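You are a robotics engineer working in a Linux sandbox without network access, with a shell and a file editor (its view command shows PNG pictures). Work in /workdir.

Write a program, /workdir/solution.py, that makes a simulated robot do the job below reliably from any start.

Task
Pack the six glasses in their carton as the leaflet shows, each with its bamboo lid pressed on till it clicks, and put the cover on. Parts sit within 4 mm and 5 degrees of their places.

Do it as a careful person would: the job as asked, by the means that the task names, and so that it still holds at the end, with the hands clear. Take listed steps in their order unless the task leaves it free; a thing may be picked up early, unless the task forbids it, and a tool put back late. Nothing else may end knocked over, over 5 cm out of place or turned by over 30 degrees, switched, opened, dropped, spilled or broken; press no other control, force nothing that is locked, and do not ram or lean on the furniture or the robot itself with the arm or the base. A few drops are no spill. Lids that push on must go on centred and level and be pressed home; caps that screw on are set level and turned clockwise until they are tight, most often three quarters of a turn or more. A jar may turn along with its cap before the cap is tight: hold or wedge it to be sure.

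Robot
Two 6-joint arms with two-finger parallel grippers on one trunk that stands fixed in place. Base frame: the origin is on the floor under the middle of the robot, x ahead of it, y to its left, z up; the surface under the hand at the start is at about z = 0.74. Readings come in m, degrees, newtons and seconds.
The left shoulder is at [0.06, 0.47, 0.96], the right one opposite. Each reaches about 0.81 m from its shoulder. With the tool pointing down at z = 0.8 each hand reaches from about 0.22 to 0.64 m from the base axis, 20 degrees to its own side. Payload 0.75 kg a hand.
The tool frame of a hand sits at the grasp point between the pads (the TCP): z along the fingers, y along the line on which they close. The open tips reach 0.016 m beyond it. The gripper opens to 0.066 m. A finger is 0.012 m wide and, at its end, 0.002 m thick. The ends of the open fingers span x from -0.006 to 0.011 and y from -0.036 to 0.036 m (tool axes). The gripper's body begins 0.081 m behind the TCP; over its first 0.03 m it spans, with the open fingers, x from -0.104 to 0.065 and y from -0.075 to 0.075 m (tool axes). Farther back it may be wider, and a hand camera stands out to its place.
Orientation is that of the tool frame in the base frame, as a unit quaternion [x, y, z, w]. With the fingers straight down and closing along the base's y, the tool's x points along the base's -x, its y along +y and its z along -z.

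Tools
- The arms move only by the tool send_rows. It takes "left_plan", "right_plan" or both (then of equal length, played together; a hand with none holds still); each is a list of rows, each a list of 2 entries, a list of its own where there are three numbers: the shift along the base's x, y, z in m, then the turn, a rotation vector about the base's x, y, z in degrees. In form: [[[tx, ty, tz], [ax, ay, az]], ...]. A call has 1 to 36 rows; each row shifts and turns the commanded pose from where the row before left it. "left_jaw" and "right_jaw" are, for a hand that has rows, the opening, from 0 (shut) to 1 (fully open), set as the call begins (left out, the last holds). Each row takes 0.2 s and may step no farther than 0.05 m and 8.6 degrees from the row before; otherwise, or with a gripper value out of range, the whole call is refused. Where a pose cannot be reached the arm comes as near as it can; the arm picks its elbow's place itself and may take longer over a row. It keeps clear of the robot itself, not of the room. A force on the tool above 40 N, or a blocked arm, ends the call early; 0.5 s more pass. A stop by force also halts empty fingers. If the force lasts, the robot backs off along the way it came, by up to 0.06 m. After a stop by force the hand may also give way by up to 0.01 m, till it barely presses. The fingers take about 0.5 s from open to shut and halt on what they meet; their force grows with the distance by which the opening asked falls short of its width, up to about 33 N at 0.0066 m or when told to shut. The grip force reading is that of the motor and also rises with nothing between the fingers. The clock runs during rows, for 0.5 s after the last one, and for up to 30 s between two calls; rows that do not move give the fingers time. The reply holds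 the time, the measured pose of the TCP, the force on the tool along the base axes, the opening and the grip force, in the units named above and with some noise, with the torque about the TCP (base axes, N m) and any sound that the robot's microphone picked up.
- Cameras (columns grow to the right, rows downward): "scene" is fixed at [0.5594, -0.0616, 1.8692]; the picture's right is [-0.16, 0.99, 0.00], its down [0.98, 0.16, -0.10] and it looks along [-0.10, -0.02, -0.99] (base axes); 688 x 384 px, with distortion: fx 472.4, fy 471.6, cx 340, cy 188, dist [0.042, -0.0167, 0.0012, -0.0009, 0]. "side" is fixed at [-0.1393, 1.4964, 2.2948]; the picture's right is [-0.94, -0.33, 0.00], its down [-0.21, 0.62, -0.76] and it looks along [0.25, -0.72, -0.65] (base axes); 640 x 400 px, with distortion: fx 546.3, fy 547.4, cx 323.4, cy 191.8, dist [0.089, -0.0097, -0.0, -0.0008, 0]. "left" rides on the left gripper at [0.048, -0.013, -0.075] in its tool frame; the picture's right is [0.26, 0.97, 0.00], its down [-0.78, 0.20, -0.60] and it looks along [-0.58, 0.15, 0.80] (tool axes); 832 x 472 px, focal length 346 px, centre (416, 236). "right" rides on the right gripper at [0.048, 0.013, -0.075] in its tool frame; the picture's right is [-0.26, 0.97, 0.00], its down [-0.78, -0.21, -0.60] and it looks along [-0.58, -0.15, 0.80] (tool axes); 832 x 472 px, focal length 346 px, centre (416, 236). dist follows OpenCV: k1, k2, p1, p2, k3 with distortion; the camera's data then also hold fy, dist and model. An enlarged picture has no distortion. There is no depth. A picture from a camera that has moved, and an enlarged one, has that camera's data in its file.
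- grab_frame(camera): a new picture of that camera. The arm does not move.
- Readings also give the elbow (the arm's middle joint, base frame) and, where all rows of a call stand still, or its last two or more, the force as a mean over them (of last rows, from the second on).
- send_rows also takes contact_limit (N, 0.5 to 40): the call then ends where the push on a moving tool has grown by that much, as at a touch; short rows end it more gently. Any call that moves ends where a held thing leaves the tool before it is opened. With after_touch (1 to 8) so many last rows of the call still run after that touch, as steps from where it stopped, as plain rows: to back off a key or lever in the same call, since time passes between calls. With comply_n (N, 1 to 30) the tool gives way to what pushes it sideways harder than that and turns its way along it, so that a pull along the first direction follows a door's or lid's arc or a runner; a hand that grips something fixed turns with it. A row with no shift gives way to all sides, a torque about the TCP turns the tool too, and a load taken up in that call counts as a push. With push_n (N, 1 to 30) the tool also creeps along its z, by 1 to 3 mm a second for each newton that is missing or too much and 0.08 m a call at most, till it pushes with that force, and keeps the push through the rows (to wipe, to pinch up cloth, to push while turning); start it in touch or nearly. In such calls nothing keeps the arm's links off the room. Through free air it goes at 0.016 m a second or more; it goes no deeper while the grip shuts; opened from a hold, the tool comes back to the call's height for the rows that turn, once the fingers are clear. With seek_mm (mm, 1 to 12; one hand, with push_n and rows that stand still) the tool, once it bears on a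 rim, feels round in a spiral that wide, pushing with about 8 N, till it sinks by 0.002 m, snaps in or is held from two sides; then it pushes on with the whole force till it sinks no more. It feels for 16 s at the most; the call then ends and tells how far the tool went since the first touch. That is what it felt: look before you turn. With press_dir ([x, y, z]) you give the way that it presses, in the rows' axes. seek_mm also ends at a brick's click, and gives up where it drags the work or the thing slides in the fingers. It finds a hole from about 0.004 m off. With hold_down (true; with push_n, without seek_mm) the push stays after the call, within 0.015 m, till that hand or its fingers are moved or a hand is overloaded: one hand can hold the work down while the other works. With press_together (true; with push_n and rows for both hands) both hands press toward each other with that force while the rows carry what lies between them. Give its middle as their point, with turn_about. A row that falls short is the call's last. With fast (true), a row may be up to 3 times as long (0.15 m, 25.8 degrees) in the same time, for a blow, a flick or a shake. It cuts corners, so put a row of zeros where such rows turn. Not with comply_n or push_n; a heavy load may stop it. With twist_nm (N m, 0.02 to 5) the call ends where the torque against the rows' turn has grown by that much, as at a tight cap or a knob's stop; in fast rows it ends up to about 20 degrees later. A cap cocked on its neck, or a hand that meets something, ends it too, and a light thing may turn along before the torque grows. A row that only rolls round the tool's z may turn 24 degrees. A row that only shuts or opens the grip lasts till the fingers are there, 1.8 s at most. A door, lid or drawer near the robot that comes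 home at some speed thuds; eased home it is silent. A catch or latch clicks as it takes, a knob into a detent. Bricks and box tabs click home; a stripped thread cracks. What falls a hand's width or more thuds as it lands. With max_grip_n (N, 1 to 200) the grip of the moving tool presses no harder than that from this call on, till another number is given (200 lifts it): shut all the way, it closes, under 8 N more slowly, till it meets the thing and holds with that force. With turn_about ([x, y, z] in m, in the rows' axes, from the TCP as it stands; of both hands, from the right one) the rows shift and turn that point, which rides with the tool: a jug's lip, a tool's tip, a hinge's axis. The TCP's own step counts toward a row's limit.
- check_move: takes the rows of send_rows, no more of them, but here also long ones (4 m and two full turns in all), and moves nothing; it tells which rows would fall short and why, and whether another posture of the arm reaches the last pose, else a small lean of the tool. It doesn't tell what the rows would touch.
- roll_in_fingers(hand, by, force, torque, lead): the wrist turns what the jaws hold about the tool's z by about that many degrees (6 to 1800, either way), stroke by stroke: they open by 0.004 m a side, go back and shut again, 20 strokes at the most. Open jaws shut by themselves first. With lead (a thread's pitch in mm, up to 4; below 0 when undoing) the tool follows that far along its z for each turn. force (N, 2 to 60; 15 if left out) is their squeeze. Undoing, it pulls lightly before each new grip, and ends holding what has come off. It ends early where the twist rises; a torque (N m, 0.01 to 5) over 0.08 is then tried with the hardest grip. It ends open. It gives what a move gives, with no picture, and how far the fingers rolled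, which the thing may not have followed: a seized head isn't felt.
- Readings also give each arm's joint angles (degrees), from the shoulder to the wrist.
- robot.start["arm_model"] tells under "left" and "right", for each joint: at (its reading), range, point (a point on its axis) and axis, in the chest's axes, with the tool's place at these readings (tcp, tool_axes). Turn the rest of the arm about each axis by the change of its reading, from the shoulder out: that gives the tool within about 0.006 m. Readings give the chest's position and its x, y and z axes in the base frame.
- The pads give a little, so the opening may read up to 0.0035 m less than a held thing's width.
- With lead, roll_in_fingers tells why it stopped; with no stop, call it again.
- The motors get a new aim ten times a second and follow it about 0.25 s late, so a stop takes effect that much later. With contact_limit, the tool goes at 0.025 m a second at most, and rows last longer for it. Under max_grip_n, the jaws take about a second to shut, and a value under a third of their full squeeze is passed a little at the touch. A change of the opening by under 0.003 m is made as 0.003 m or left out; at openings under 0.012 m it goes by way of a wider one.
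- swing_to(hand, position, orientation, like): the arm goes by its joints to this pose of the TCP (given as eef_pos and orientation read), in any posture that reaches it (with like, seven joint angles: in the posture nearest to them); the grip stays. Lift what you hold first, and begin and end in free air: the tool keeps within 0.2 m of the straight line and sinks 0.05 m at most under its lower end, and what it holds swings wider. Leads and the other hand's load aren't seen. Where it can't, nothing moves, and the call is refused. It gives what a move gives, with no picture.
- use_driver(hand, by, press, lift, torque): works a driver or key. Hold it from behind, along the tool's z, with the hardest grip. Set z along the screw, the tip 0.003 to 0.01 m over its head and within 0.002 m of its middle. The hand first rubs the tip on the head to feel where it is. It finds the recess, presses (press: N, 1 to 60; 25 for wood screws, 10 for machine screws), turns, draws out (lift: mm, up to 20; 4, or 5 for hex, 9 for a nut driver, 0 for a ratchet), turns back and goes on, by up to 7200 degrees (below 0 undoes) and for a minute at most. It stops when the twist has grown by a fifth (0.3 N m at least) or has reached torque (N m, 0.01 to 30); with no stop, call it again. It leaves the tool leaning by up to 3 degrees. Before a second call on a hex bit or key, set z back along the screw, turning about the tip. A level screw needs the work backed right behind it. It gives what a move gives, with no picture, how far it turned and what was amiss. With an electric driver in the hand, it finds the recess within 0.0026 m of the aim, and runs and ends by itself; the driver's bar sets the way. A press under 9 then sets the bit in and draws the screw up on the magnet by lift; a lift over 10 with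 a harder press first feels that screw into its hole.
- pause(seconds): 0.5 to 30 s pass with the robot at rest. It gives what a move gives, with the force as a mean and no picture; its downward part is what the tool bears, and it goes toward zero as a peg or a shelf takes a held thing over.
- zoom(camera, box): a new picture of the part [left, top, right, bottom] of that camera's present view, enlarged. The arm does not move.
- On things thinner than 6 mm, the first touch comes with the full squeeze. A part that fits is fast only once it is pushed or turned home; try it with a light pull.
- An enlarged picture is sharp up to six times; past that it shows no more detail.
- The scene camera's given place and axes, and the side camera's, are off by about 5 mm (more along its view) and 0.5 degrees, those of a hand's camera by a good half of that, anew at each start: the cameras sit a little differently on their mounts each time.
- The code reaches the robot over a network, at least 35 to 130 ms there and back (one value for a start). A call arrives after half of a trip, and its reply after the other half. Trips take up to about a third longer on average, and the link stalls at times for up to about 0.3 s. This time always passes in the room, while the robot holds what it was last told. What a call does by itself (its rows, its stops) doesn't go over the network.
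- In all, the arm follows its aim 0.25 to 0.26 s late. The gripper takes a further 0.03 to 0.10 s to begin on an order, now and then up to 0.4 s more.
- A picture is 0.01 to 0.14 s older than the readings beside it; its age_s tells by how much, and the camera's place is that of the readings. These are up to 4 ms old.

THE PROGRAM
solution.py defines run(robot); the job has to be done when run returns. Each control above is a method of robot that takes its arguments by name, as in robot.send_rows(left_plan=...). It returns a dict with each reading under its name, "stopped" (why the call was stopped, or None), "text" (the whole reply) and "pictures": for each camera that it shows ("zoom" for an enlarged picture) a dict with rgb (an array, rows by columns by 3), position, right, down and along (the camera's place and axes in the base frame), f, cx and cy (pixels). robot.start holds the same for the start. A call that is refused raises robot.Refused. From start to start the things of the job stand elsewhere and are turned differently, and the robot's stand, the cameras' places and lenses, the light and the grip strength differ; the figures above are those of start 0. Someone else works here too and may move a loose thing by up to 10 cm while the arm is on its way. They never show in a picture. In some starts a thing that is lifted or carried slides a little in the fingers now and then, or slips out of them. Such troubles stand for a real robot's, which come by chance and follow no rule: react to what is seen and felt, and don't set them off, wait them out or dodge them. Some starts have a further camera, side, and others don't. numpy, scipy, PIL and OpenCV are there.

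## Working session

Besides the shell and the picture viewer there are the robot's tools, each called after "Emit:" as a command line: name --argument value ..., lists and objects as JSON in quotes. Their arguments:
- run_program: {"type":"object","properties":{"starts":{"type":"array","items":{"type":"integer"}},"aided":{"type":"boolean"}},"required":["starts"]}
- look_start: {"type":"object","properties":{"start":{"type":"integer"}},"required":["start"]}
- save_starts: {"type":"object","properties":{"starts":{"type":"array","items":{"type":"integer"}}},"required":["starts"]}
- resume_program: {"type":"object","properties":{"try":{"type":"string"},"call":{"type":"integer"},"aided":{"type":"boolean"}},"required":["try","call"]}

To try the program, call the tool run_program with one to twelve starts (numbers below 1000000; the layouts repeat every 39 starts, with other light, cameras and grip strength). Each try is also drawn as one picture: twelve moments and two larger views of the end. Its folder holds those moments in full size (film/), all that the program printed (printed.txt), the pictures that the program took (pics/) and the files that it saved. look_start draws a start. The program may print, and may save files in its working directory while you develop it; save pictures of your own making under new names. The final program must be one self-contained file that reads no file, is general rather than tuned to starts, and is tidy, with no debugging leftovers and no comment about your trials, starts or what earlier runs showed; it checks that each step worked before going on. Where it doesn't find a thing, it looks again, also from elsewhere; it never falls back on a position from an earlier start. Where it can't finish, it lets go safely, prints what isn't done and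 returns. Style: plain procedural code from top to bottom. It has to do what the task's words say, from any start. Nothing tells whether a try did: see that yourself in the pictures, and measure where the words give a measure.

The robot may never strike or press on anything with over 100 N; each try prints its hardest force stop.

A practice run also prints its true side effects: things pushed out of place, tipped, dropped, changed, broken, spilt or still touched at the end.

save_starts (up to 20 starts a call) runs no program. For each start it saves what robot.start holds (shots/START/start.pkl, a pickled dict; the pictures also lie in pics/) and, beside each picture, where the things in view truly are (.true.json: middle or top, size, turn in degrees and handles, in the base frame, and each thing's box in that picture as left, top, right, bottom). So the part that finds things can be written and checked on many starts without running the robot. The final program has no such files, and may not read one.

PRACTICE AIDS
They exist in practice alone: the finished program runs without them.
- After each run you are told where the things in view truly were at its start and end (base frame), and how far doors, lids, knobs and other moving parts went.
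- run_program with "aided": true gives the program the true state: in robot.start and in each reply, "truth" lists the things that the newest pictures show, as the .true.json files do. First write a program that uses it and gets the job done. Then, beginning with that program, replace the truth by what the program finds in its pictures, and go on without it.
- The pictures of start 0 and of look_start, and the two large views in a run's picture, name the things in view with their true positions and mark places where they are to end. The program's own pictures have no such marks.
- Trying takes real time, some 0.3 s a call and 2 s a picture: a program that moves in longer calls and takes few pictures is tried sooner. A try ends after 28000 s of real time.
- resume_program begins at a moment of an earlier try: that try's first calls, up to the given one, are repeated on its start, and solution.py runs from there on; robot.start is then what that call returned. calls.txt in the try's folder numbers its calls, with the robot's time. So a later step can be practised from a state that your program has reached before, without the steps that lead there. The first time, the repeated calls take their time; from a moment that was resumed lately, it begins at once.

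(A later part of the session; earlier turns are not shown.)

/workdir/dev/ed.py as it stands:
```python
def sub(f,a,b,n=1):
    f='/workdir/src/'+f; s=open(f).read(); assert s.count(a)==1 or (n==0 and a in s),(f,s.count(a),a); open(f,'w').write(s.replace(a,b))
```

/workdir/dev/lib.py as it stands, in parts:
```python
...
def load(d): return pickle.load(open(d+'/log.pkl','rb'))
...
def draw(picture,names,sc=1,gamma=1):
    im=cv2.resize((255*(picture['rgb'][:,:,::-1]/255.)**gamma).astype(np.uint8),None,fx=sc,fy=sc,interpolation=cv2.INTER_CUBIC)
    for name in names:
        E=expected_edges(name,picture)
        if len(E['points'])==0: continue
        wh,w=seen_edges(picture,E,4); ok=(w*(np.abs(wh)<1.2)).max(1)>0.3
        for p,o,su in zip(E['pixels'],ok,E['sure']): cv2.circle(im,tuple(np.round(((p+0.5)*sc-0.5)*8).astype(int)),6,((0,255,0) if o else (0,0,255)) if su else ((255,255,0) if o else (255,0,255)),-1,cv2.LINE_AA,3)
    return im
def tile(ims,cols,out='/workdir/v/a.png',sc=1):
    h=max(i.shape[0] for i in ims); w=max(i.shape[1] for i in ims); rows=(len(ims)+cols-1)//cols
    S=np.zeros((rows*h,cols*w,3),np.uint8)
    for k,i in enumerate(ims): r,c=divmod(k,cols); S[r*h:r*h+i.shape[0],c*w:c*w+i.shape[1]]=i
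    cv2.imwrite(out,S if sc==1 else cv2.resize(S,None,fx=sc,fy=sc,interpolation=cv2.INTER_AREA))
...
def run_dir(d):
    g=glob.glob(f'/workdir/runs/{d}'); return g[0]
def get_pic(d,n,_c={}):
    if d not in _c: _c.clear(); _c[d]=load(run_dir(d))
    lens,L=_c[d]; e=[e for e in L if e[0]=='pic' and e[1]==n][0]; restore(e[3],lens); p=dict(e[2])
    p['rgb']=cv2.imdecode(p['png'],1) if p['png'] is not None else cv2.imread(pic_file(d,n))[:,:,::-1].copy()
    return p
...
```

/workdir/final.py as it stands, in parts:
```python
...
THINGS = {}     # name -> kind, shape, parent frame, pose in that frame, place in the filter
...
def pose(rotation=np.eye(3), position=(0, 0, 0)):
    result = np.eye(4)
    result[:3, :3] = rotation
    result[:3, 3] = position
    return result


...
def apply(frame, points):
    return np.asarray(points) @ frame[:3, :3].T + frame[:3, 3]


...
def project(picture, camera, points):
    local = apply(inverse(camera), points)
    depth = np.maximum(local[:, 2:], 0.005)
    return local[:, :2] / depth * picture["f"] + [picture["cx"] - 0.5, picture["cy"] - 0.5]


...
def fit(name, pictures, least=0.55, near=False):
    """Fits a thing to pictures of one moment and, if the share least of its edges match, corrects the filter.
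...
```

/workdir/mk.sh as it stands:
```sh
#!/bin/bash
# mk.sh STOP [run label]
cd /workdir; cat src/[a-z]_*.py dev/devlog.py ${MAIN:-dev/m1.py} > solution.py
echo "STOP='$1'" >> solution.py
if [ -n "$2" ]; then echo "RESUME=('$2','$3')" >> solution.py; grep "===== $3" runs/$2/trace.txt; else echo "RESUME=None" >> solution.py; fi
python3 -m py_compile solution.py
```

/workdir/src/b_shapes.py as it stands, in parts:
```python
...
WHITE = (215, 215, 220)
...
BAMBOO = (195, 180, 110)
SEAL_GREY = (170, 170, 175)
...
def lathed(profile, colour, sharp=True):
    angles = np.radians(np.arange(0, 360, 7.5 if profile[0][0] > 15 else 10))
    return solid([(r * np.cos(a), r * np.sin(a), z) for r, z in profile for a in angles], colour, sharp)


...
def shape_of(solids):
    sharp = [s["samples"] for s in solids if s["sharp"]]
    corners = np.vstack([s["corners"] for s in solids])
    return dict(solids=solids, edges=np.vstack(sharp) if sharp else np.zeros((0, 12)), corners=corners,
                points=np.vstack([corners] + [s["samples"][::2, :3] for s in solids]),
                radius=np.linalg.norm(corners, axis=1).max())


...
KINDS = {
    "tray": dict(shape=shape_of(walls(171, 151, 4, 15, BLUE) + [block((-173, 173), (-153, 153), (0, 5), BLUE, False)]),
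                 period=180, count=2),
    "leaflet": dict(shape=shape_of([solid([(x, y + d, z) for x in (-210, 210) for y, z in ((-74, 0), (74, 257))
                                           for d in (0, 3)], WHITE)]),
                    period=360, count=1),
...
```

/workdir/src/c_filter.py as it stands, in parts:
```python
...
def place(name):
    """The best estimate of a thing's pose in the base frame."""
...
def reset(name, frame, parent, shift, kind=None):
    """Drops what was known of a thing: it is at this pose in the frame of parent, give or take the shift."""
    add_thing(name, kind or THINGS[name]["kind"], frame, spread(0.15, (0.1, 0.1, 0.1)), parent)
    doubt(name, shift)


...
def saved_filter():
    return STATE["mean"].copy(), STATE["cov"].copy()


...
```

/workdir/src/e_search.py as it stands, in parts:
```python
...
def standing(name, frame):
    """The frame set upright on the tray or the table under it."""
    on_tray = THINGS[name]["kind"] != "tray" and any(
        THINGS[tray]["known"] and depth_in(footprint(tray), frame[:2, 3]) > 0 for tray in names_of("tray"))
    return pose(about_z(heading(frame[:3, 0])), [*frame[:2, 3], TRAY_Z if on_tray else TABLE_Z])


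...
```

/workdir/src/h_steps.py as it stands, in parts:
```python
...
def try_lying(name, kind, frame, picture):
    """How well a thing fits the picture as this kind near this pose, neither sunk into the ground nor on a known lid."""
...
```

```bash
cd /workdir; cat dev/lib.py; cat src/d_vision.py
```

```text
import glob,pickle,sys,time,types,os
for f in sorted(glob.glob('/workdir/src/[a-z]_*.py')): exec(compile(open(f).read(),f,'exec'))
np.set_printoptions(precision=3,suppress=True,linewidth=190)
def load(d): return pickle.load(open(d+'/log.pkl','rb'))
KN={'six-cell carton':'carton','carton cover':'cover','small can glass':'glass','small bamboo lid':'lid'}
def true_pose(t): return pose(about_z(t['yaw']),[*t['centre'][:2],t['foot_top_z'][0]])
def from_truth(st,sig=None):
    n={}
    for t in st['truth']:
        k=KN.get(t['name'],t['name']); n[k]=n.get(k,0)+1
        add_thing(k if KINDS[k]['count']==1 else f'{k} {n[k]}',k,true_pose(t),spread((.4,.4,.05),(.02,.02,.4)) if sig is None else sig)
def draw(picture,names,sc=1,gamma=1):
    im=cv2.resize((255*(picture['rgb'][:,:,::-1]/255.)**gamma).astype(np.uint8),None,fx=sc,fy=sc,interpolation=cv2.INTER_CUBIC)
    for name in names:
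        E=expected_edges(name,picture)
        if len(E['points'])==0: continue
        wh,w=seen_edges(picture,E,4); ok=(w*(np.abs(wh)<1.2)).max(1)>0.3
        for p,o,su in zip(E['pixels'],ok,E['sure']): cv2.circle(im,tuple(np.round(((p+0.5)*sc-0.5)*8).astype(int)),6,((0,255,0) if o else (0,0,255)) if su else ((255,255,0) if o else (255,0,255)),-1,cv2.LINE_AA,3)
    return im
def tile(ims,cols,out='/workdir/v/a.png',sc=1):
    h=max(i.shape[0] for i in ims); w=max(i.shape[1] for i in ims); rows=(len(ims)+cols-1)//cols
    S=np.zeros((rows*h,cols*w,3),np.uint8)
    for k,i in enumerate(ims): r,c=divmod(k,cols); S[r*h:r*h+i.shape[0],c*w:c*w+i.shape[1]]=i
    cv2.imwrite(out,S if sc==1 else cv2.resize(S,None,fx=sc,fy=sc,interpolation=cv2.INTER_AREA))
def note(*a): pass
def trace(*a): print(*a)
_dl=open('/workdir/dev/devlog.py').read(); exec(_dl[_dl.index('def restore'):_dl.index('def save')])
def run_dir(d):
    g=glob.glob(f'/workdir/runs/{d}'); return g[0]
def get_pic(d,n,_c={}):
    if d not in _c: _c.clear(); _c[d]=load(run_dir(d))
    lens,L=_c[d]; e=[e for e in L if e[0]=='pic' and e[1]==n][0]; restore(e[3],lens); p=dict(e[2])
    p['rgb']=cv2.imdecode(p['png'],1) if p['png'] is not None else cv2.imread(pic_file(d,n))[:,:,::-1].copy()
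    return p
def get_ck(d,label):
    n,snap_,lens=pickle.load(open(f'{run_dir(d)}/ck_{label}.pkl','rb')); restore(snap_,lens)
def pic_file(d,n):
    C=[int(l.split()[0]) for l in open(run_dir(d)+'/calls.txt') if l.split()[-1] in('zoom','grab_frame')]
    F=sorted([f for f in glob.glob(run_dir(d)+'/pics/*.png') if not os.path.basename(f).startswith('000')],key=lambda f:int(os.path.basename(f).split('_')[0]))
    return F[C.index(n)-len(C)]
def scatter(x,y,title='',w=400,h=300,c=None):
    im=np.full((h,w,3),255,np.uint8); x=np.array(x,float); y=np.array(y,float)
    lo=np.array([x.min(),y.min()]); sp=np.array([np.ptp(x),np.ptp(y)])+1e-9
    f=lambda a,b:(int(10+(a-lo[0])/sp[0]*(w-20)),int(h-20-(b-lo[1])/sp[1]*(h-40)))
    cv2.line(im,f(0,lo[1]),f(0,lo[1]+sp[1]),(200,200,200)); cv2.line(im,f(lo[0],0),f(lo[0]+sp[0],0),(200,200,200))
    for i,(a,b) in enumerate(zip(x,y)): cv2.circle(im,f(a,b),2,(200,0,0) if c is None or not c[i] else (0,0,220),-1)
    cv2.putText(im,f'{title} x {lo[0]:.2f}..{lo[0]+sp[0]:.2f} y {lo[1]:.2f}..{lo[1]+sp[1]:.2f}',(3,13),0,0.45,(0,0,0)); return im
# ---------------------------------------------------------------- fitting a model to a picture

OUTLINE_WEIGHT = 0.8        # the most that a match on the faint outline of a glass counts for


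def project(picture, camera, points):
    local = apply(inverse(camera), points)
    depth = np.maximum(local[:, 2:], 0.005)
    return local[:, :2] / depth * picture["f"] + [picture["cx"] - 0.5, picture["cy"] - 0.5]


def rays_through(picture, camera, pixels):
    rays = np.c_[(pixels - [picture["cx"] - 0.5, picture["cy"] - 0.5]) / picture["f"], np.ones(len(pixels))]
    return rays @ camera[:3, :3].T / np.linalg.norm(rays, axis=1, keepdims=True)


def sample(picture, pixels):
    """Log colours at pixels; their differences do not depend on exposure or colour cast."""
    if "log" not in picture:
        picture["log"] = np.log(cv2.GaussianBlur(picture["rgb"].astype(np.float32), (0, 0), 0.6) + 12)
    pixels = np.clip(pixels, -10, 10000).astype(np.float32)
    return cv2.remap(picture["log"], pixels[..., 0], pixels[..., 1], cv2.INTER_LINEAR, borderMode=cv2.BORDER_REPLICATE)


@lru_cache(maxsize=64)
def arm_shape(hand, joints):
    _, pivots, axes = chain(hand, joints)
    links = []
    for a, b, across, half in ((pivots[1], pivots[2], axes[1], 0.045), (pivots[2], pivots[3], axes[2], 0.035)):
        over = np.cross(across, b - a) / np.linalg.norm(b - a)
        links.append(solid([(end + half * (i * across + j * over)) / MM
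                            for end in (a, b) for i in (1, -1) for j in (1, -1)], BLACK, False))
    return shape_of(links)


def bodies(ignore=()):
    """Pose and solid of every part of every known thing and of the arms."""
    result = []
    for name, thing in THINGS.items():
        if thing["shape"] and thing["known"] and name not in ignore:
            frame = place(name)
            result += [(frame, s) for s in thing["shape"]["solids"]]
            if name in SIDE:
                result += [(np.eye(4), s) for s in arm_shape(name, tuple(true_joints(name).round()))["solids"]]
    return result


def cast(eye, rays, ignore):
    """Distance to the first body on each ray, and the log colour expected there in light from above."""
    depth, opaque = np.full((2, len(rays)), 9.0)
    colour = np.tile(np.array(FLOOR_GREY, float), (len(rays), 1))
    for frame, body in bodies(ignore):
        toward = apply(frame, body["centre"]) - eye
        cone = toward @ toward - body["radius"] ** 2
        near = np.flatnonzero(rays @ toward > (np.sqrt(cone) if cone > 0 else -9))
        if len(near) == 0:
            continue
        normals = body["planes"][:, :3] @ frame[:3, :3].T
        slope = rays[near] @ normals.T + 1e-12
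        reach = (normals @ (frame[:3, 3] - eye) - body["planes"][:, 3]) / slope
        entries = np.where(slope < 0, reach, -9)
        entry = entries.max(1)
        hit = (entry > 0) & (entry < np.where(slope > 0, reach, 9).min(1)) & (entry < opaque[near])
        depth[near[hit]] = np.minimum(depth[near[hit]], entry[hit])
        if body["colour"] is not None:
            opaque[near[hit]] = entry[hit]
            light = 0.45 + 0.55 * np.maximum(normals[entries[hit].argmax(1), 2], 0)
            colour[near[hit]] = np.outer(light, body["colour"])
    return depth, np.log(colour + 12)


def expected_edges(name, picture):
    """The edge samples of a thing that should show in a picture.

    Each has a point, a pixel, a normal (a pixel long, or more where pixels are finer than the model),
    the colour step across it (zero where that is uncertain) and, on a glass's rim, the rim's half width.
    """
    frame, camera = place(name) @ offset(STATE["jitter"]), place(picture["camera"])
    eye, kind = camera[:3, 3], THINGS[name]["kind"]
    is_glass = kind in ("glass", "fallen glass")
    edges = THINGS[name]["shape"]["edges"]
    view = apply(inverse(frame), eye) - edges[:, :3]
    front_a, front_b = (view * edges[:, 6:9]).sum(1) > 0, (view * edges[:, 9:]).sum(1) > 0
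    crease = (edges[:, 6:9] * edges[:, 9:]).sum(1) < 0.9
    printed = np.zeros(len(edges), bool)
    if name == "straw box":
        printed = (edges[:, 1] * view[:, 1] > 0) & (np.abs(view[:, 1]) < 0.2 * np.linalg.norm(view, axis=1))
    edges = edges[np.where(crease, front_a | front_b, front_a != front_b) & ~printed]
    pixels = project(picture, camera, apply(frame, edges[:, :3]))
    edges = edges[((pixels > 3) & (pixels < np.array(picture["rgb"].shape[1::-1]) - 4)).all(1)]
    edges = edges[::len(edges) // 700 + 1]
    points = apply(frame, edges[:, :3])
    pixels = project(picture, camera, points)
    along, outward = (project(picture, camera, points + 1e-5 * way @ frame[:3, :3].T) - pixels
                      for way in (edges[:, 3:6], edges[:, 9:]))
    normals = along[:, ::-1] * [-1, 1] / (np.linalg.norm(along, axis=1, keepdims=True) + 1e-12)
    normals[(normals * outward).sum(1) < 0] *= -1
    probes = np.vstack([pixels, pixels + 1.5 * normals, pixels - 1.5 * normals])
    depth, colour = cast(eye, rays_through(picture, camera, probes), [name] * is_glass)
    depth, colour = depth.reshape(3, -1), colour.reshape(3, -1, 3)
    distance = np.linalg.norm(points - eye, axis=1)
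    steps = colour[1] - colour[2]
    steps[is_glass | (np.linalg.norm(steps, axis=1) < 0.4)] = 0
    per_mm = picture["f"] * MM / ((points - eye) @ camera[:3, 2])
    unit = np.maximum(1, per_mm * (0.5 if is_glass else 0.3))
    rim = 1.15 * per_mm / unit * (is_glass & (edges[:, 2] > 105 * MM))
    shows = (depth[0] > distance - 0.7 * MM) & (depth.min(0) > distance - 15 * MM)
    sure = (rim > 0) | steps.any(1) | (kind == "fallen glass")
    return dict(points=points[shows], pixels=pixels[shows], normals=(normals * unit[:, None])[shows],
                steps=steps[shows], rim=rim[shows], sure=sure[shows], glass=is_glass)


def seen_edges(picture, edges, reach):
    """Offsets along the normals, and weights, of the best matches in the picture for each edge sample."""
    offsets = np.arange(-reach - 1, reach + 2)
    normals, steps, rim = edges["normals"][:, None], edges["steps"], edges["rim"][:, None]

    def profile(shift):
        lines = edges["pixels"][:, None] + (offsets + shift)[..., None] * normals
        return sum(sample(picture, lines + k * normals[..., ::-1] * [1, -1]) for k in (-1.3, 0, 1.3)) / 3

    after, before = profile(rim + 1), profile(-rim - 1)
    shade = 0.65 * (steps.std(1, keepdims=True) > 0.2)      # where the hue changes, brightness counts for less
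    steps = steps - shade * steps.mean(1, keepdims=True)
    found = after - before - shade[:, None] * (after - before).mean(2, keepdims=True)
    size, change = np.linalg.norm(steps, axis=1)[:, None] + 1e-9, np.linalg.norm(found, axis=2) + 1e-9
    signal = np.where(size > 0.1, np.einsum("ijk,ik->ij", found, steps) / size, change)
    weight = np.where(size > 0.1, np.minimum((signal - 0.06) / (0.15 * size), (signal / change - 0.3) / 0.4),
                      np.minimum((signal - 0.08) / 0.25, 0.5))
    if edges["glass"]:
        ridge = np.mean([np.minimum(np.linalg.norm(inner - after, axis=2), np.linalg.norm(inner - before, axis=2))
                         for inner in (profile(k * rim) for k in (-0.55, 0, 0.55))], axis=0) - 0.3 * change
        outermost = change - np.maximum(*[np.linalg.norm(profile(rim + k) - after, axis=2) for k in (2.5, 4.5)])
        signal = np.where(rim > 0, ridge, change)
        weight = np.where(rim > 0, (ridge - 0.06) / 0.15, np.minimum(outermost / 0.15, OUTLINE_WEIGHT))
    left, centre, right = signal[:, :-2], signal[:, 1:-1], signal[:, 2:]
    weight = np.clip(weight[:, 1:-1], 0, 1) * ((centre >= left) & (centre > right))
    where = offsets[1:-1] + 0.5 * (left - right) / np.minimum(left - 2 * centre + right, -1e-6)
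    best = np.argsort(-weight * (1 + centre), axis=1)[:, :min(2 + reach // 4, 8)]
    return np.take_along_axis(where, best, 1), np.take_along_axis(weight, best, 1)


def align(slopes, where, weight, centre, cov, blur, tries, worth):
    """The small motion that best lays the edges on their matches, annealed from many starting guesses."""
    firmness, size = np.linalg.inv(cov), len(centre)
    share = min(1.0, worth / len(slopes))
    guesses = np.zeros((tries, size))
    guesses[1:] = centre + 1.3 * STATE["random"].standard_normal((tries - 1, size)) @ np.linalg.cholesky(cov).T
    products = (slopes[:, :, None] * slopes[:, None]).reshape(len(slopes), -1)
    while True:
        for _ in range(2):
            near = weight * np.exp(-0.5 * ((where - (guesses @ slopes.T)[:, :, None]) / blur) ** 2)
            total = near.sum(2)
            trust = share / blur ** 2 / (total + 0.15)
            information = ((trust * total) @ products).reshape(-1, size, size)
            pull = (trust * (near * where).sum(2)) @ slopes + firmness @ centre
            guesses = np.linalg.solve(information + firmness, pull[..., None])[..., 0]
        surprise = np.einsum("ij,jk,ik->i", guesses - centre, firmness, guesses - centre)
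        order = np.argsort(surprise / 2 - share * np.log(total + 0.15).sum(1))
        if blur <= 0.6:
            return guesses[order[0]], information[order[0]], surprise[order[0]]
        guesses = guesses[order[:len(order) // 2 + 1]]
        blur = max(0.6, 0.65 * blur)


def sensitivity(name, picture, edges):
    """How the filter's errors move a thing against a camera, and how that motion shifts the edge samples."""
    camera, points, normals = place(picture["camera"]), edges["points"], edges["normals"]
    pivot = points.mean(0)
    relative = twists(name, pivot) - twists(picture["camera"], pivot)
    relative[:, STATE["jitter"]] = frame_twists(place(name), pivot)
    shifts = np.array([((project(picture, camera, points + 1e-6 * axis) - edges["pixels"]) * normals).sum(1)
                       for axis in np.eye(3)]).T / (1e-6 * (normals ** 2).sum(1, keepdims=True))
    return relative, np.c_[shifts, np.cross(points - pivot, shifts)]


def fit(name, pictures, least=0.55, near=False):
    """Fits a thing to pictures of one moment and, if the share least of its edges match, corrects the filter.

    Returns that share, or None where too little of the thing is in view. With near, the edges are
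    only sought close to where they are expected.
    """
    forget(STATE["jitter"], spread(0.15, 0.1))
    prior, cov = STATE["mean"].copy(), STATE["cov"]
    for stage in (1 if near else 0, 1, 2):
        views = [(picture, expected_edges(name, picture)) for picture in pictures]
        views = [(picture, edges) for picture, edges in views if edges["sure"].sum() >= 16]
        if not views:
            STATE["mean"] = prior
            return None
        relative, slopes = zip(*[sensitivity(name, *view) for view in views])
        relative, slopes = np.vstack(relative), block_diag(*slopes)
        relative_cov = relative @ cov @ relative.T
        doubt_px = np.sqrt(np.percentile(((slopes @ relative_cov) * slopes).sum(1), 90))
        reach = int(min(3.5 * doubt_px + 4, (70, 8, 4)[stage]))
        where, weight = map(np.vstack, zip(*[seen_edges(*view, reach) for view in views]))
        centre = relative @ (prior - STATE["mean"])
        tries = int(np.clip(8 * doubt_px, 1, 120)) if stage == 0 else 1
        blur = np.clip(doubt_px / 2, 1.2, (6, 2, 1.2)[stage])
        some = slice(None, None, 1 + (len(slopes) * tries) // 20000)
        worth = 1 if THINGS[name]["kind"] in SCENERY else 60 * len(views)
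        motion, information, surprise = align(slopes[some], where[some], weight[some], centre, relative_cov,
                                              blur, tries, worth)
        gain = cov @ relative.T @ np.linalg.inv(relative_cov)
        STATE["mean"] = prior + gain @ (motion - centre)
    matches = (weight * (np.abs(where - (slopes @ motion)[:, None]) < 1.2)).max(1)
    sure = np.concatenate([edges["sure"] for _, edges in views])
    share, STATE["evidence"] = matches[sure].mean(), (matches.sum(), len(matches))
    if THINGS[name]["kind"] == "glass" and (~sure).sum() >= 20:       # from the side, its outline shows best
        share = max(share, 0.5 * share + 0.6 * matches[~sure].mean())
    elif THINGS[name]["kind"] == "fallen glass":
        share /= OUTLINE_WEIGHT
    STATE["last fit"] = (sure.sum(), len(sure), share, matches.mean(), surprise, doubt_px)  # DEV
    if surprise > 40:
        share, STATE["evidence"] = 0.0, (0, len(matches))
    if share < least:
        STATE["mean"] = prior
        return share
    remaining = np.linalg.inv(np.linalg.inv(relative_cov) + information)
    STATE["cov"] = cov - gain @ (relative_cov - remaining) @ gain.T
    STATE["cov"] = (STATE["cov"] + STATE["cov"].T) / 2
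    STATE["mean"][STATE["jitter"]] = 0
    return share


def follow(name, pictures, least=0.55):
    """Like fit, but takes the thing as shifted where that explains the pictures clearly better."""
    before = saved_filter()
    share = fit(name, pictures, least)
    for shift, enough in ((4, 0.88), (14, 0.6)):
        if share is None or share > enough:
            break
        best, evidence = saved_filter(), STATE["evidence"]
        restore_filter(before)
        doubt(name, shift)
        shifted = fit(name, pictures, max(least, share + 0.05)) or 0
        matched, count = STATE["evidence"]
        if shifted >= max(least, share + 0.05) and matched > evidence[0] * count / evidence[1] + 0.04 * count + 6:
            trace("   shifted", name, shift, "%.2f > %.2f" % (shifted, share), np.round([*evidence, matched, count]))  # DEV
            share = shifted
        else:
            restore_filter(best)
            STATE["evidence"] = evidence
    return share
```

```bash
cd /workdir; ls runs | tail -30; grep -n "survey\|found\|FLIPPED\|look" runs/049_start133/trace.txt | head -60
```

```text
035_start10
035_start16
035_start21
035_start33
035_start4
036_start141
037_start141
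038_start4
039_start16
040_start21
041_start133
042_start134
043_start136
044_start143
045_start1014
045_start1015
045_start1016
045_start1017
045_start1018
045_start1019
045_start1020
045_start1021
045_start1022
045_start1023
045_start1024
045_start1025
046_start1024
047_start133
048_start133
049_start133
3: 871  1107  look left lid 4:0.86
4: 876  1114  look left lid 4:0.93
7: 880  1120  look left lid 4:0.91
8: 883  1131  look left lid 4:0.25
11: 886  1135  look left lid 4:0.25
13: 891  1141  look left lid 4:0.26
14: 893  1148  look left lid 4:0.03
17: 893  1148 FLIPPED
19: 912  1171 survey lid 4 [0.36 0.2  0.77] [0.72 0.77 0.   0.   0.   0.08 0.31 0.06]
20: 912  1171 found flipped lid [361.31 202.15 745.03] 0.04259349542760979
22: 916  1188  look left lid 4:0.67
23: 921  1194  look left lid 4:0.66
26: 925  1201  look left lid 4:0.60
27: 928  1210  look left lid 4:0.39
30: 931  1215  look left lid 4:0.35
32: 936  1221  look left lid 4:0.88
35: 941  1237  look left lid 4:0.95
36: 944  1241  look left lid 4:0.95
39: 949  1248  look left lid 4:0.89
40: 952  1255  look left right carton:0.79 lid 4:0.81 glass 5:0.77
42: 958  1262  look left right carton:0.80 lid 4:0.81 glass 5:0.80
44: 961  1264  look left right carton:0.79 lid 4:0.85 glass 5:0.41
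47: 964  1266  look left right carton:0.80 lid 4:0.83 glass 5:0.62
49: 970  1272  look left right carton:0.76 lid 4:0.89 glass 5:-
```

```bash
cd /workdir/dev; cat > t3.py <<'EOF'
from lib import *
R='049_start133'
L=load(run_dir(R))[1]; ns=[e[1] for e in L if e[0]=='pic' and 906<e[1]<=928]; print(ns)
def mk(fl=8,r=22.5,ch=0,s0=12,s1=15,sr=24.3,seal=True,top=17,fch=0):
    S=[lathed([(27.5-fch,0),(27.5,fch),(27.5,fl)] if fch else [(27.5,0),(27.5,fl)],BAMBOO), lathed([(r,7),(r,top-ch),(r-ch,top)] if ch else [(r,7),(r,top)],BAMBOO)]
    S.append(lathed([(sr,s0),(sr,s1)],SEAL_GREY,seal))
    return shape_of(S)
import itertools
def score(shape,kind='flipped lid'):
    out=[]
    for n in ns:
        p=get_pic(R,n)
        if n<=912: reset('lid 4',pose(position=(0.3613,0.2021,0.745)),None,3,kind)
        THINGS['lid 4']['shape']=shape; THINGS['lid 4']['kind']=kind
        out.append(fit('lid 4',[p],0.1) or 0)
    return np.array(out)
print('upright',score(KINDS['lid']['shape'],'lid'))
for kw in [{},dict(fl=7),dict(fl=6.5),dict(fl=6),dict(r=21),dict(r=21.5),dict(r=22),dict(r=23),dict(s0=10.5),dict(s0=11),dict(s0=13),dict(s1=14),dict(s1=16),dict(sr=25),dict(sr=23.6),dict(top=16),dict(top=18),dict(fch=1)]:
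    s=score(mk(**kw)); print(kw,s.round(2),s.mean().round(3))
EOF
time python3 t3.py
```

```text
[908, 910, 912, 916, 921, 925, 928]
upright [0.706 0.77  0.722 0.463 0.485 0.696 0.451]
{} [0.78 0.75 0.77 0.67 0.66 0.6  0.39] 0.659
{'fl': 7} [0.68 0.67 0.69 0.61 0.51 0.65 0.36] 0.596
{'fl': 6.5} [0.67 0.66 0.67 0.58 0.51 0.69 0.33] 0.587
{'fl': 6} [0.66 0.64 0.65 0.59 0.51 0.62 0.33] 0.57
{'r': 21} [0.63 0.58 0.61 0.46 0.56 0.59 0.47] 0.559
{'r': 21.5} [0.63 0.56 0.6  0.52 0.52 0.61 0.48] 0.56
{'r': 22} [0.68 0.67 0.67 0.64 0.63 0.62 0.37] 0.612
{'r': 23} [0.72 0.66 0.68 0.7  0.7  0.52 0.42] 0.63
{'s0': 10.5} [0.78 0.73 0.77 0.56 0.61 0.5  0.47] 0.631
{'s0': 11} [0.78 0.75 0.77 0.6  0.64 0.52 0.43] 0.64
{'s0': 13} [0.75 0.73 0.73 0.59 0.61 0.53 0.41] 0.623
{'s1': 14} [0.73 0.71 0.7  0.51 0.56 0.56 0.46] 0.603
{'s1': 16} [0.77 0.74 0.76 0.47 0.52 0.52 0.55] 0.617
{'sr': 25} [0.78 0.79 0.76 0.7  0.67 0.63 0.37] 0.672
{'sr': 23.6} [0.49 0.43 0.53 0.49 0.6  0.5  0.51] 0.506
{'top': 16} [0.84 0.83 0.83 0.62 0.6  0.69 0.44] 0.694
{'top': 18} [0.71 0.68 0.69 0.65 0.68 0.67 0.39] 0.637
{'fch': 1} [0.78 0.78 0.77 0.64 0.65 0.57 0.37] 0.65
real	0m5.717s
user	0m5.683s
sys	0m0.180s
```

```bash
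cd /workdir/dev; cat > t4.py <<'EOF'
from lib import *
ims=[]; R='049_start133'
for n in (908,912,921,925):
    try: p=get_pic(R,n)
    except Exception as e: print(n,e); continue
    if n<=912: reset('lid 4',pose(position=(0.3613,0.2021,0.745)),None,3,'flipped lid')
    s=fit('lid 4',[p],0.1); print(n,round(s,2),p['rgb'].shape,p['f'])
    c=project(p,place('left camera'),apply(place('lid 4'),[(0,0,0.008)]))[0].astype(int)
    im=np.pad(draw(p,[],3),((400,400),(400,400),(0,0))); ims.append(im[3*c[1]+100:3*c[1]+700,3*c[0]+50:3*c[0]+750])
tile(ims,2)
EOF
python3 t4.py
```

```text
908 0.78 (472, 832, 3) 736.1
912 0.77 (472, 832, 3) 753.0
921 0.66 (472, 832, 3) 346.2
925 0.6 (472, 832, 3) 346.2
```

View /workdir/v/a.png

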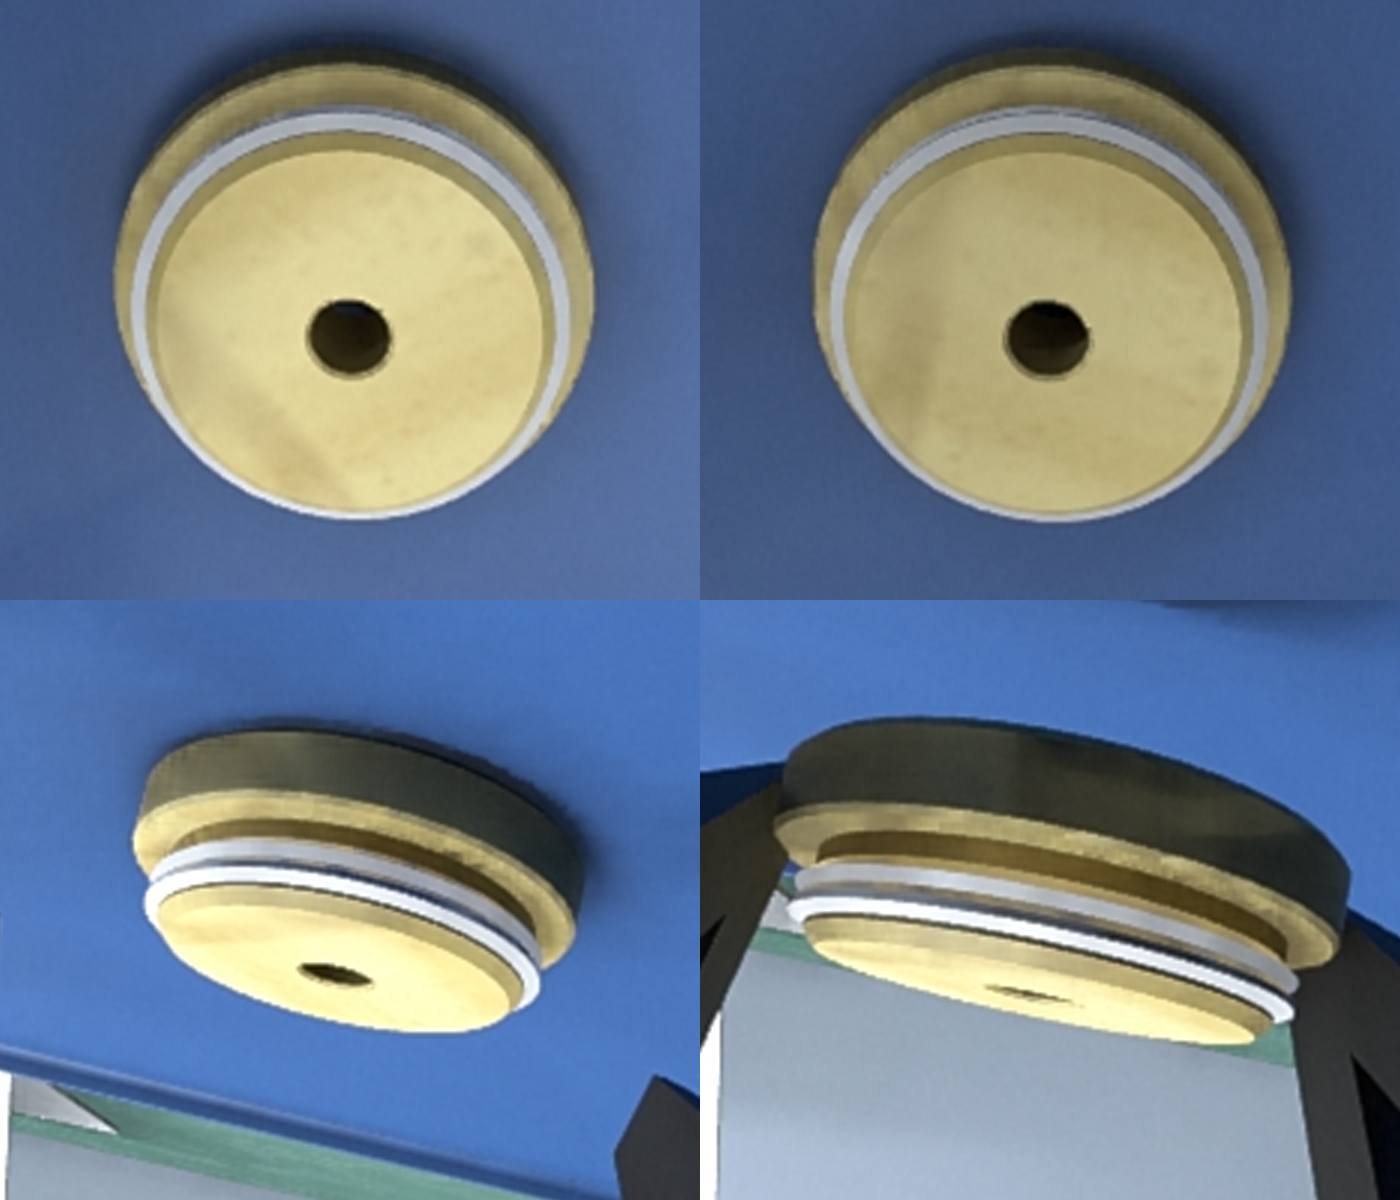

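```bash
cd /workdir/dev; cat > t3.py <<'EOF'
from lib import *
R='049_start133'
ns=[908,910,912,916,921,925,928]
def mk(fl,r,c0,rt,z1,z2,sr,th,top):
    S=[lathed([(27.5,0),(27.5,fl)],BAMBOO), lathed([(r,fl-1),(r,c0),(rt,top)],BAMBOO)]
    S+=[lathed([(sr,z-th),(sr,z+th)],WHITE) for z in (z1,z2)]
    return shape_of(S)
P={}
for n in ns:
    p=get_pic(R,n)
    if n<=912: reset('lid 4',pose(position=(0.3613,0.2021,0.745)),None,3,'flipped lid')
    P[n]=(p,pickle.dumps((saved_filter(),{k:{a:b for a,b in v.items() if a!='shape'} for k,v in THINGS.items()})))
def score(shape,kind='flipped lid'):
    out=[]
    for n in ns:
        p=get_pic(R,n)
        if n<=912: reset('lid 4',pose(position=(0.3613,0.2021,0.745)),None,3,kind)
        THINGS['lid 4']['shape']=shape; THINGS['lid 4']['kind']=kind
        out.append(fit('lid 4',[p],0.1) or 0)
    return np.array(out)
kw=dict(fl=8,r=22.7,c0=15.3,rt=21,z1=11.5,z2=14.3,sr=24.6,th=0.5,top=17)
best=score(mk(**kw)); print(best.round(2),best.mean())
for step in (0.6,0.6,0.3,0.3):
    for k in kw:
        for s in (step,-step):
            t=dict(kw); t[k]=round(t[k]+s*(0.5 if k=='th' else 1),2)
            if t['th']<0.1 or t['c0']>=t['top']: continue
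            sc=score(mk(**t))
            if sc.mean()>best.mean()+0.003: best,kw=sc,t; break
    print(kw,best.round(2),best.mean().round(3))
ims=[]
for n in ns:
    p=get_pic(R,n)
    if n<=912: reset('lid 4',pose(position=(0.3613,0.2021,0.745)),None,3,'flipped lid')
    THINGS['lid 4']['shape']=mk(**kw); fit('lid 4',[p],0.1)
    c=project(p,place('left camera'),apply(place('lid 4'),[(0,0,0.008)]))[0].astype(int)
    im=np.pad(draw(p,['lid 4'],3),((400,400),(400,400),(0,0))); ims.append(im[3*c[1]+130:3*c[1]+670,3*c[0]+90:3*c[0]+710])
tile([ims[i] for i in (0,3,4,5,6)],3)
EOF
time python3 t3.py
```

```text
[0.91 0.94 0.92 0.6  0.66 0.58 0.49] 0.7301044852314963
{'fl': 7.4, 'r': 22.7, 'c0': 15.3, 'rt': 21, 'z1': 11.5, 'z2': 13.7, 'sr': 24.6, 'th': 0.5, 'top': 17} [0.9  0.91 0.89 0.8  0.78 0.63 0.51] 0.775
{'fl': 7.4, 'r': 22.7, 'c0': 15.3, 'rt': 20.4, 'z1': 10.9, 'z2': 13.7, 'sr': 24.6, 'th': 0.2, 'top': 16.4} [0.93 0.95 0.94 0.7  0.82 0.75 0.5 ] 0.799
{'fl': 7.1, 'r': 22.7, 'c0': 15.0, 'rt': 20.7, 'z1': 10.6, 'z2': 13.7, 'sr': 24.6, 'th': 0.2, 'top': 16.4} [0.97 0.95 0.98 0.8  0.82 0.76 0.56] 0.834
{'fl': 6.8, 'r': 22.7, 'c0': 15.0, 'rt': 20.7, 'z1': 10.6, 'z2': 13.7, 'sr': 24.6, 'th': 0.2, 'top': 16.4} [0.98 0.95 0.98 0.82 0.84 0.73 0.59] 0.842
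real	0m24.477s
user	0m23.927s
sys	0m0.731s
```

View /workdir/v/a.png

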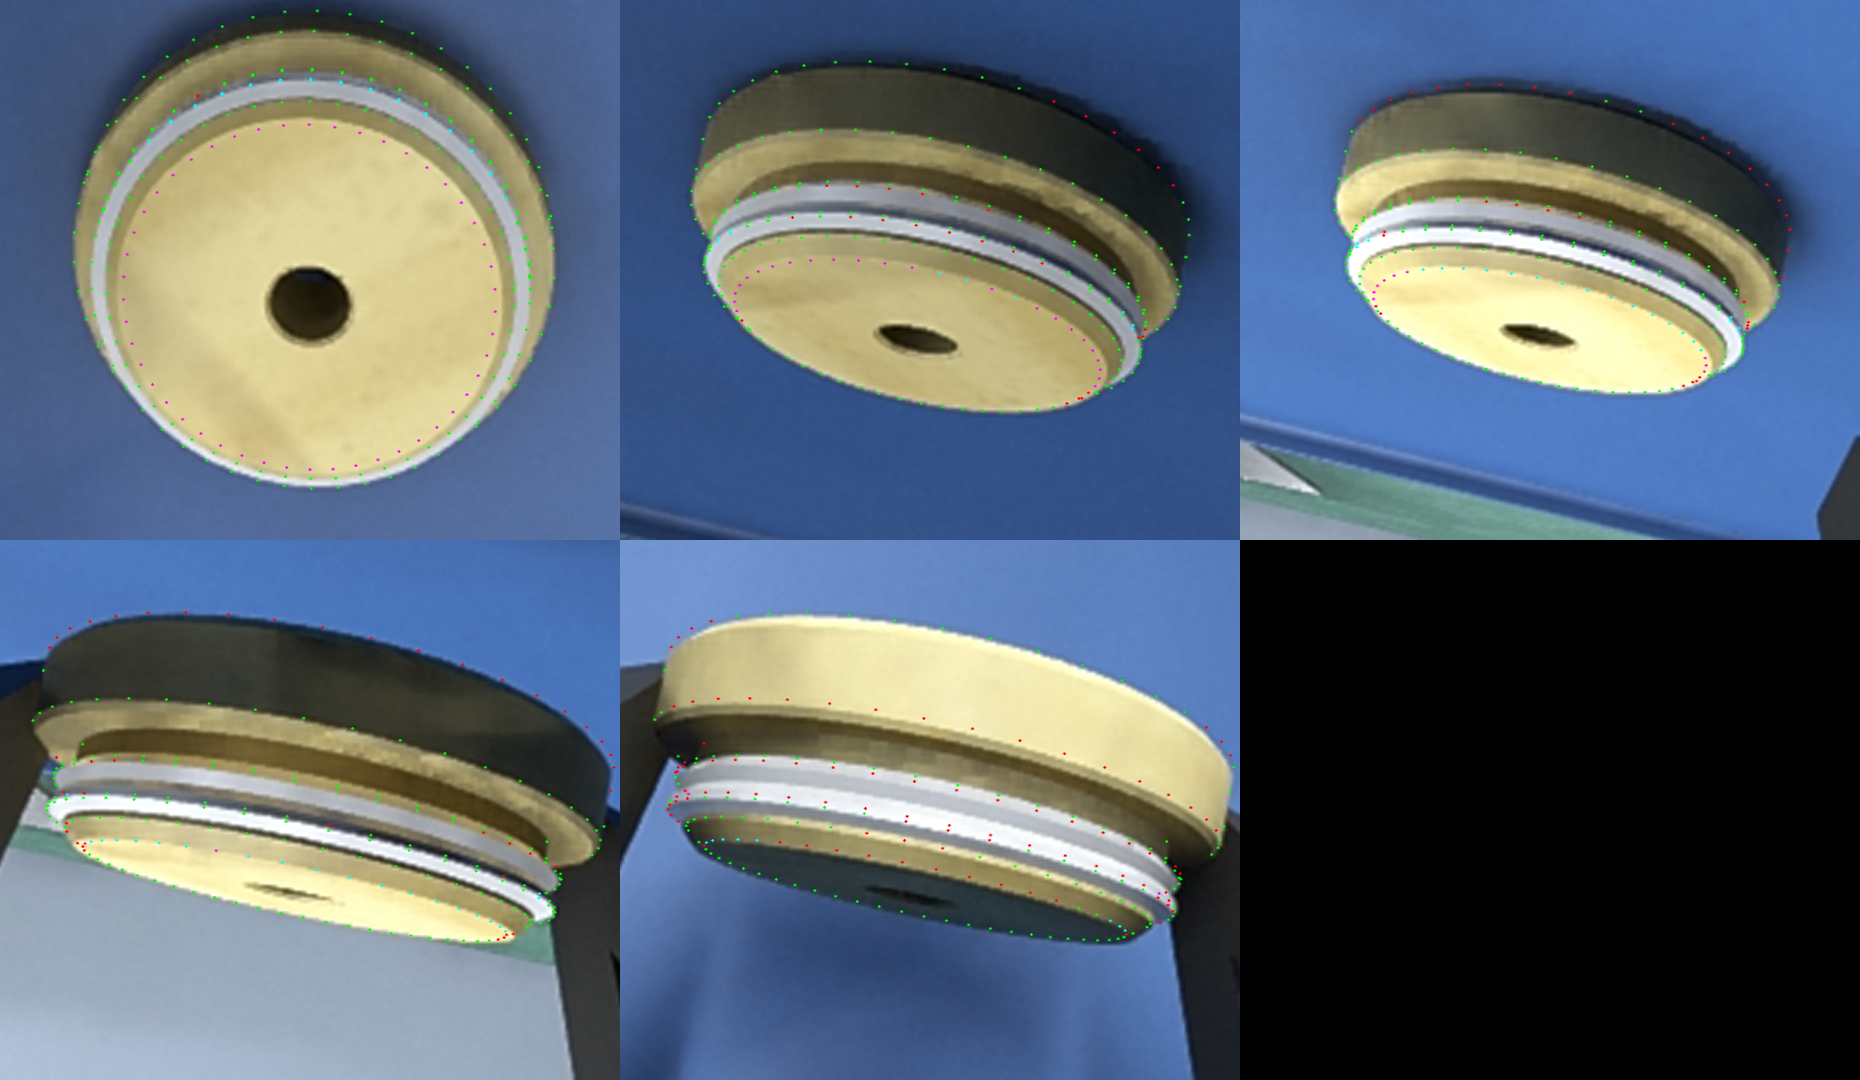

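```bash
cd /workdir; python3 - <<'EOF'
import sys; sys.path.insert(0,'dev')
from ed import sub
sub('b_shapes','''    "flipped lid": dict(shape=shape_of([lathed([(27.5, 0), (27.5, 8)], BAMBOO), lathed([(22.5, 7), (22.5, 17)], BAMBOO),
                                        lathed([(24.3, 12), (24.3, 15)], SEAL_GREY)]), top=17, period=0, count=0),
''','''    "flipped lid": dict(shape=shape_of([lathed([(27.5, 0), (27.5, 7.2)], BAMBOO),
                                        lathed([(22.7, 6), (22.7, 15), (20.9, 16.6)], BAMBOO)]
                                       + [lathed([(24.6, z), (24.6, z + 0.4)], WHITE) for z in (10.5, 13.5)]),
                        top=17, period=0, count=0),
''')
sub('b_shapes','SEAL_GREY = (170, 170, 175)\n','')
EOF
cat dev/ed.py; grep -n survey runs/048_start133/trace.txt runs/047_start133/trace.txt; grep -n "SEAL" src/*
```

```text
def sub(f,a,b,n=1):
    f='/workdir/src/'+f; s=open(f).read(); assert s.count(a)==1 or (n==0 and a in s),(f,s.count(a),a); open(f,'w').write(s.replace(a,b))
runs/048_start133/trace.txt:18: 910  1165 survey lid 4 [0.45 0.27 0.77] [0.89 0.24 0.64 0.54 0.69 0.46 0.31 0.42]
src/b_shapes.py:11:SEAL_GREY = (170, 170, 175)
src/b_shapes.py:170:                                        lathed([(24.3, 12), (24.3, 15)], SEAL_GREY)]), top=17, period=0, count=0),Traceback (most recent call last):
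  File "<stdin>", line 3, in <module>
  File "/workdir/dev/ed.py", line 2, in sub
    f='/workdir/src/'+f; s=open(f).read(); assert s.count(a)==1 or (n==0 and a in s),(f,s.count(a),a); open(f,'w').write(s.replace(a,b))
                           ~~~~^^^
FileNotFoundError: [Errno 2] No such file or directory: '/workdir/src/b_shapes'
```

```bash
cd /workdir; python3 - <<'EOF'
import sys; sys.path.insert(0,'dev')
from ed import sub
sub('b_shapes.py','''    "flipped lid": dict(shape=shape_of([lathed([(27.5, 0), (27.5, 8)], BAMBOO), lathed([(22.5, 7), (22.5, 17)], BAMBOO),
                                        lathed([(24.3, 12), (24.3, 15)], SEAL_GREY)]), top=17, period=0, count=0),
''','''    "flipped lid": dict(shape=shape_of([lathed([(27.5, 0), (27.5, 7.2)], BAMBOO),
                                        lathed([(22.7, 6), (22.7, 15), (20.9, 16.6)], BAMBOO)]
                                       + [lathed([(24.6, z), (24.6, z + 0.4)], WHITE) for z in (10.5, 13.5)]),
                        top=17, period=0, count=0),
''')
sub('b_shapes.py','SEAL_GREY = (170, 170, 175)\n','')
EOF
cd dev; cat > t5.py <<'EOF'
from lib import *
for R,ns,xy in (('048_start133',None,None),('049_start133',[908,910,912],None)):
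    L=load(run_dir(R))[1]
    last=910 if R[2]=='8' else 912
    ns=[e[1] for e in L if e[0]=='pic' and last-5<e[1]<=last]
    for n in ns:
        p=get_pic(R,n); spot=standing('lid 4',place('lid 4'))
        print(R,n,[round(try_lying('lid 4',k,spot,p),2) for k in ('lid','flipped lid')])
EOF
python3 t5.py; cd ..; MAIN=dev/m8.py ./mk.sh lid4 033_start133 lid1
```

```text
048_start133 906 [np.float64(0.89), np.float64(0.2)]
048_start133 908 [np.float64(0.9), np.float64(0.16)]
048_start133 910 [np.float64(0.89), np.float64(0.17)]
049_start133 908 [np.float64(0.69), np.float64(0.96)]
049_start133 910 [np.float64(0.79), np.float64(0.95)]
049_start133 912 [np.float64(0.68), np.float64(0.98)]
 698   870 ===== lid1
```

Emit:
resume_program --try "033_start133" --call 698

```text
start 133: the program ran to its end; ended at 1897 s after 495 calls; force stops 0; side effects: none; picture: runs/050_start133/film.png
truly, at the start (base frame, m): six-cell carton middle [0.466, -0.07, 0.779], turned -21.0 degrees; small can glass middle [0.464, 0.339, 0.801], turned 90.0 degrees; small can glass middle [0.464, 0.244, 0.801], turned 130.0 degrees; small can glass middle [0.464, 0.149, 0.801], turned 170.0 degrees; small can glass middle [0.55, 0.339, 0.801], turned -150.0 degrees; small can glass middle [0.55, 0.244, 0.801], turned -110.0 degrees; small can glass middle [0.736, 0.246, 0.796], turned -32.0 degrees; long divider middle [0.385, -0.335, 0.785], turned -90.0 degrees; short divider middle [0.347, -0.335, 0.785], turned -90.0 degrees; short divider middle [0.309, -0.335, 0.785], turned -90.0 degrees; straw box middle [0.51, -0.482, 0.795], turned 0.0 degrees; brush tube middle [0.35, -0.475, 0.801], turned 90.0 degrees; carton cover middle [0.51, -0.33, 0.796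], turned -90.0 degrees; small bamboo lid middle [0.378, 0.338, 0.753], turned 90.0 degrees; small bamboo lid middle [0.378, 0.244, 0.753], turned 145.0 degrees; small bamboo lid middle [0.378, 0.149, 0.753], turned -160.0 degrees
truly, at the end (base frame, m): six-cell carton middle [0.353, -0.019, 0.779], turned 179.0 degrees; small can glass middle [0.352, -0.038, 0.8], turned 121.0 degrees; small can glass middle [0.416, -0.038, 0.8], turned 160.0 degrees; small can glass middle [0.355, 0.028, 0.8], turned 146.0 degrees; small can glass middle [0.288, -0.036, 0.8], turned -135.0 degrees; small can glass middle [0.416, 0.025, 0.8], turned 145.0 degrees; small can glass middle [0.291, 0.026, 0.8], turned 88.0 degrees; long divider middle [0.353, -0.006, 0.784], turned 0.0 degrees; short divider middle [0.322, -0.006, 0.784], turned 90.0 degrees; short divider middle [0.386, -0.006, 0.784], turned 91.0 degrees; straw box middle [0.366, -0.081, 0.794], turned 180.0 degrees; brush tube middle [0.271, -0.082, 0.8], turned -90.0 degrees; carton cover middle [0.51, -0.33, 0.796], turned -90.0 degrees; small bamboo lid middle [0.419, 0.073, 0.767], turned -173.0 degrees; small bamboo lid middle [0.378, 0.243, 0.753], turned 145.0 degrees; small bamboo lid middle [0.378, 0.149, 0.753], turned -160.0 degrees
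UNFINISHED lid3 the lid 3 is not where it was
cpu 40 calls 1193
```

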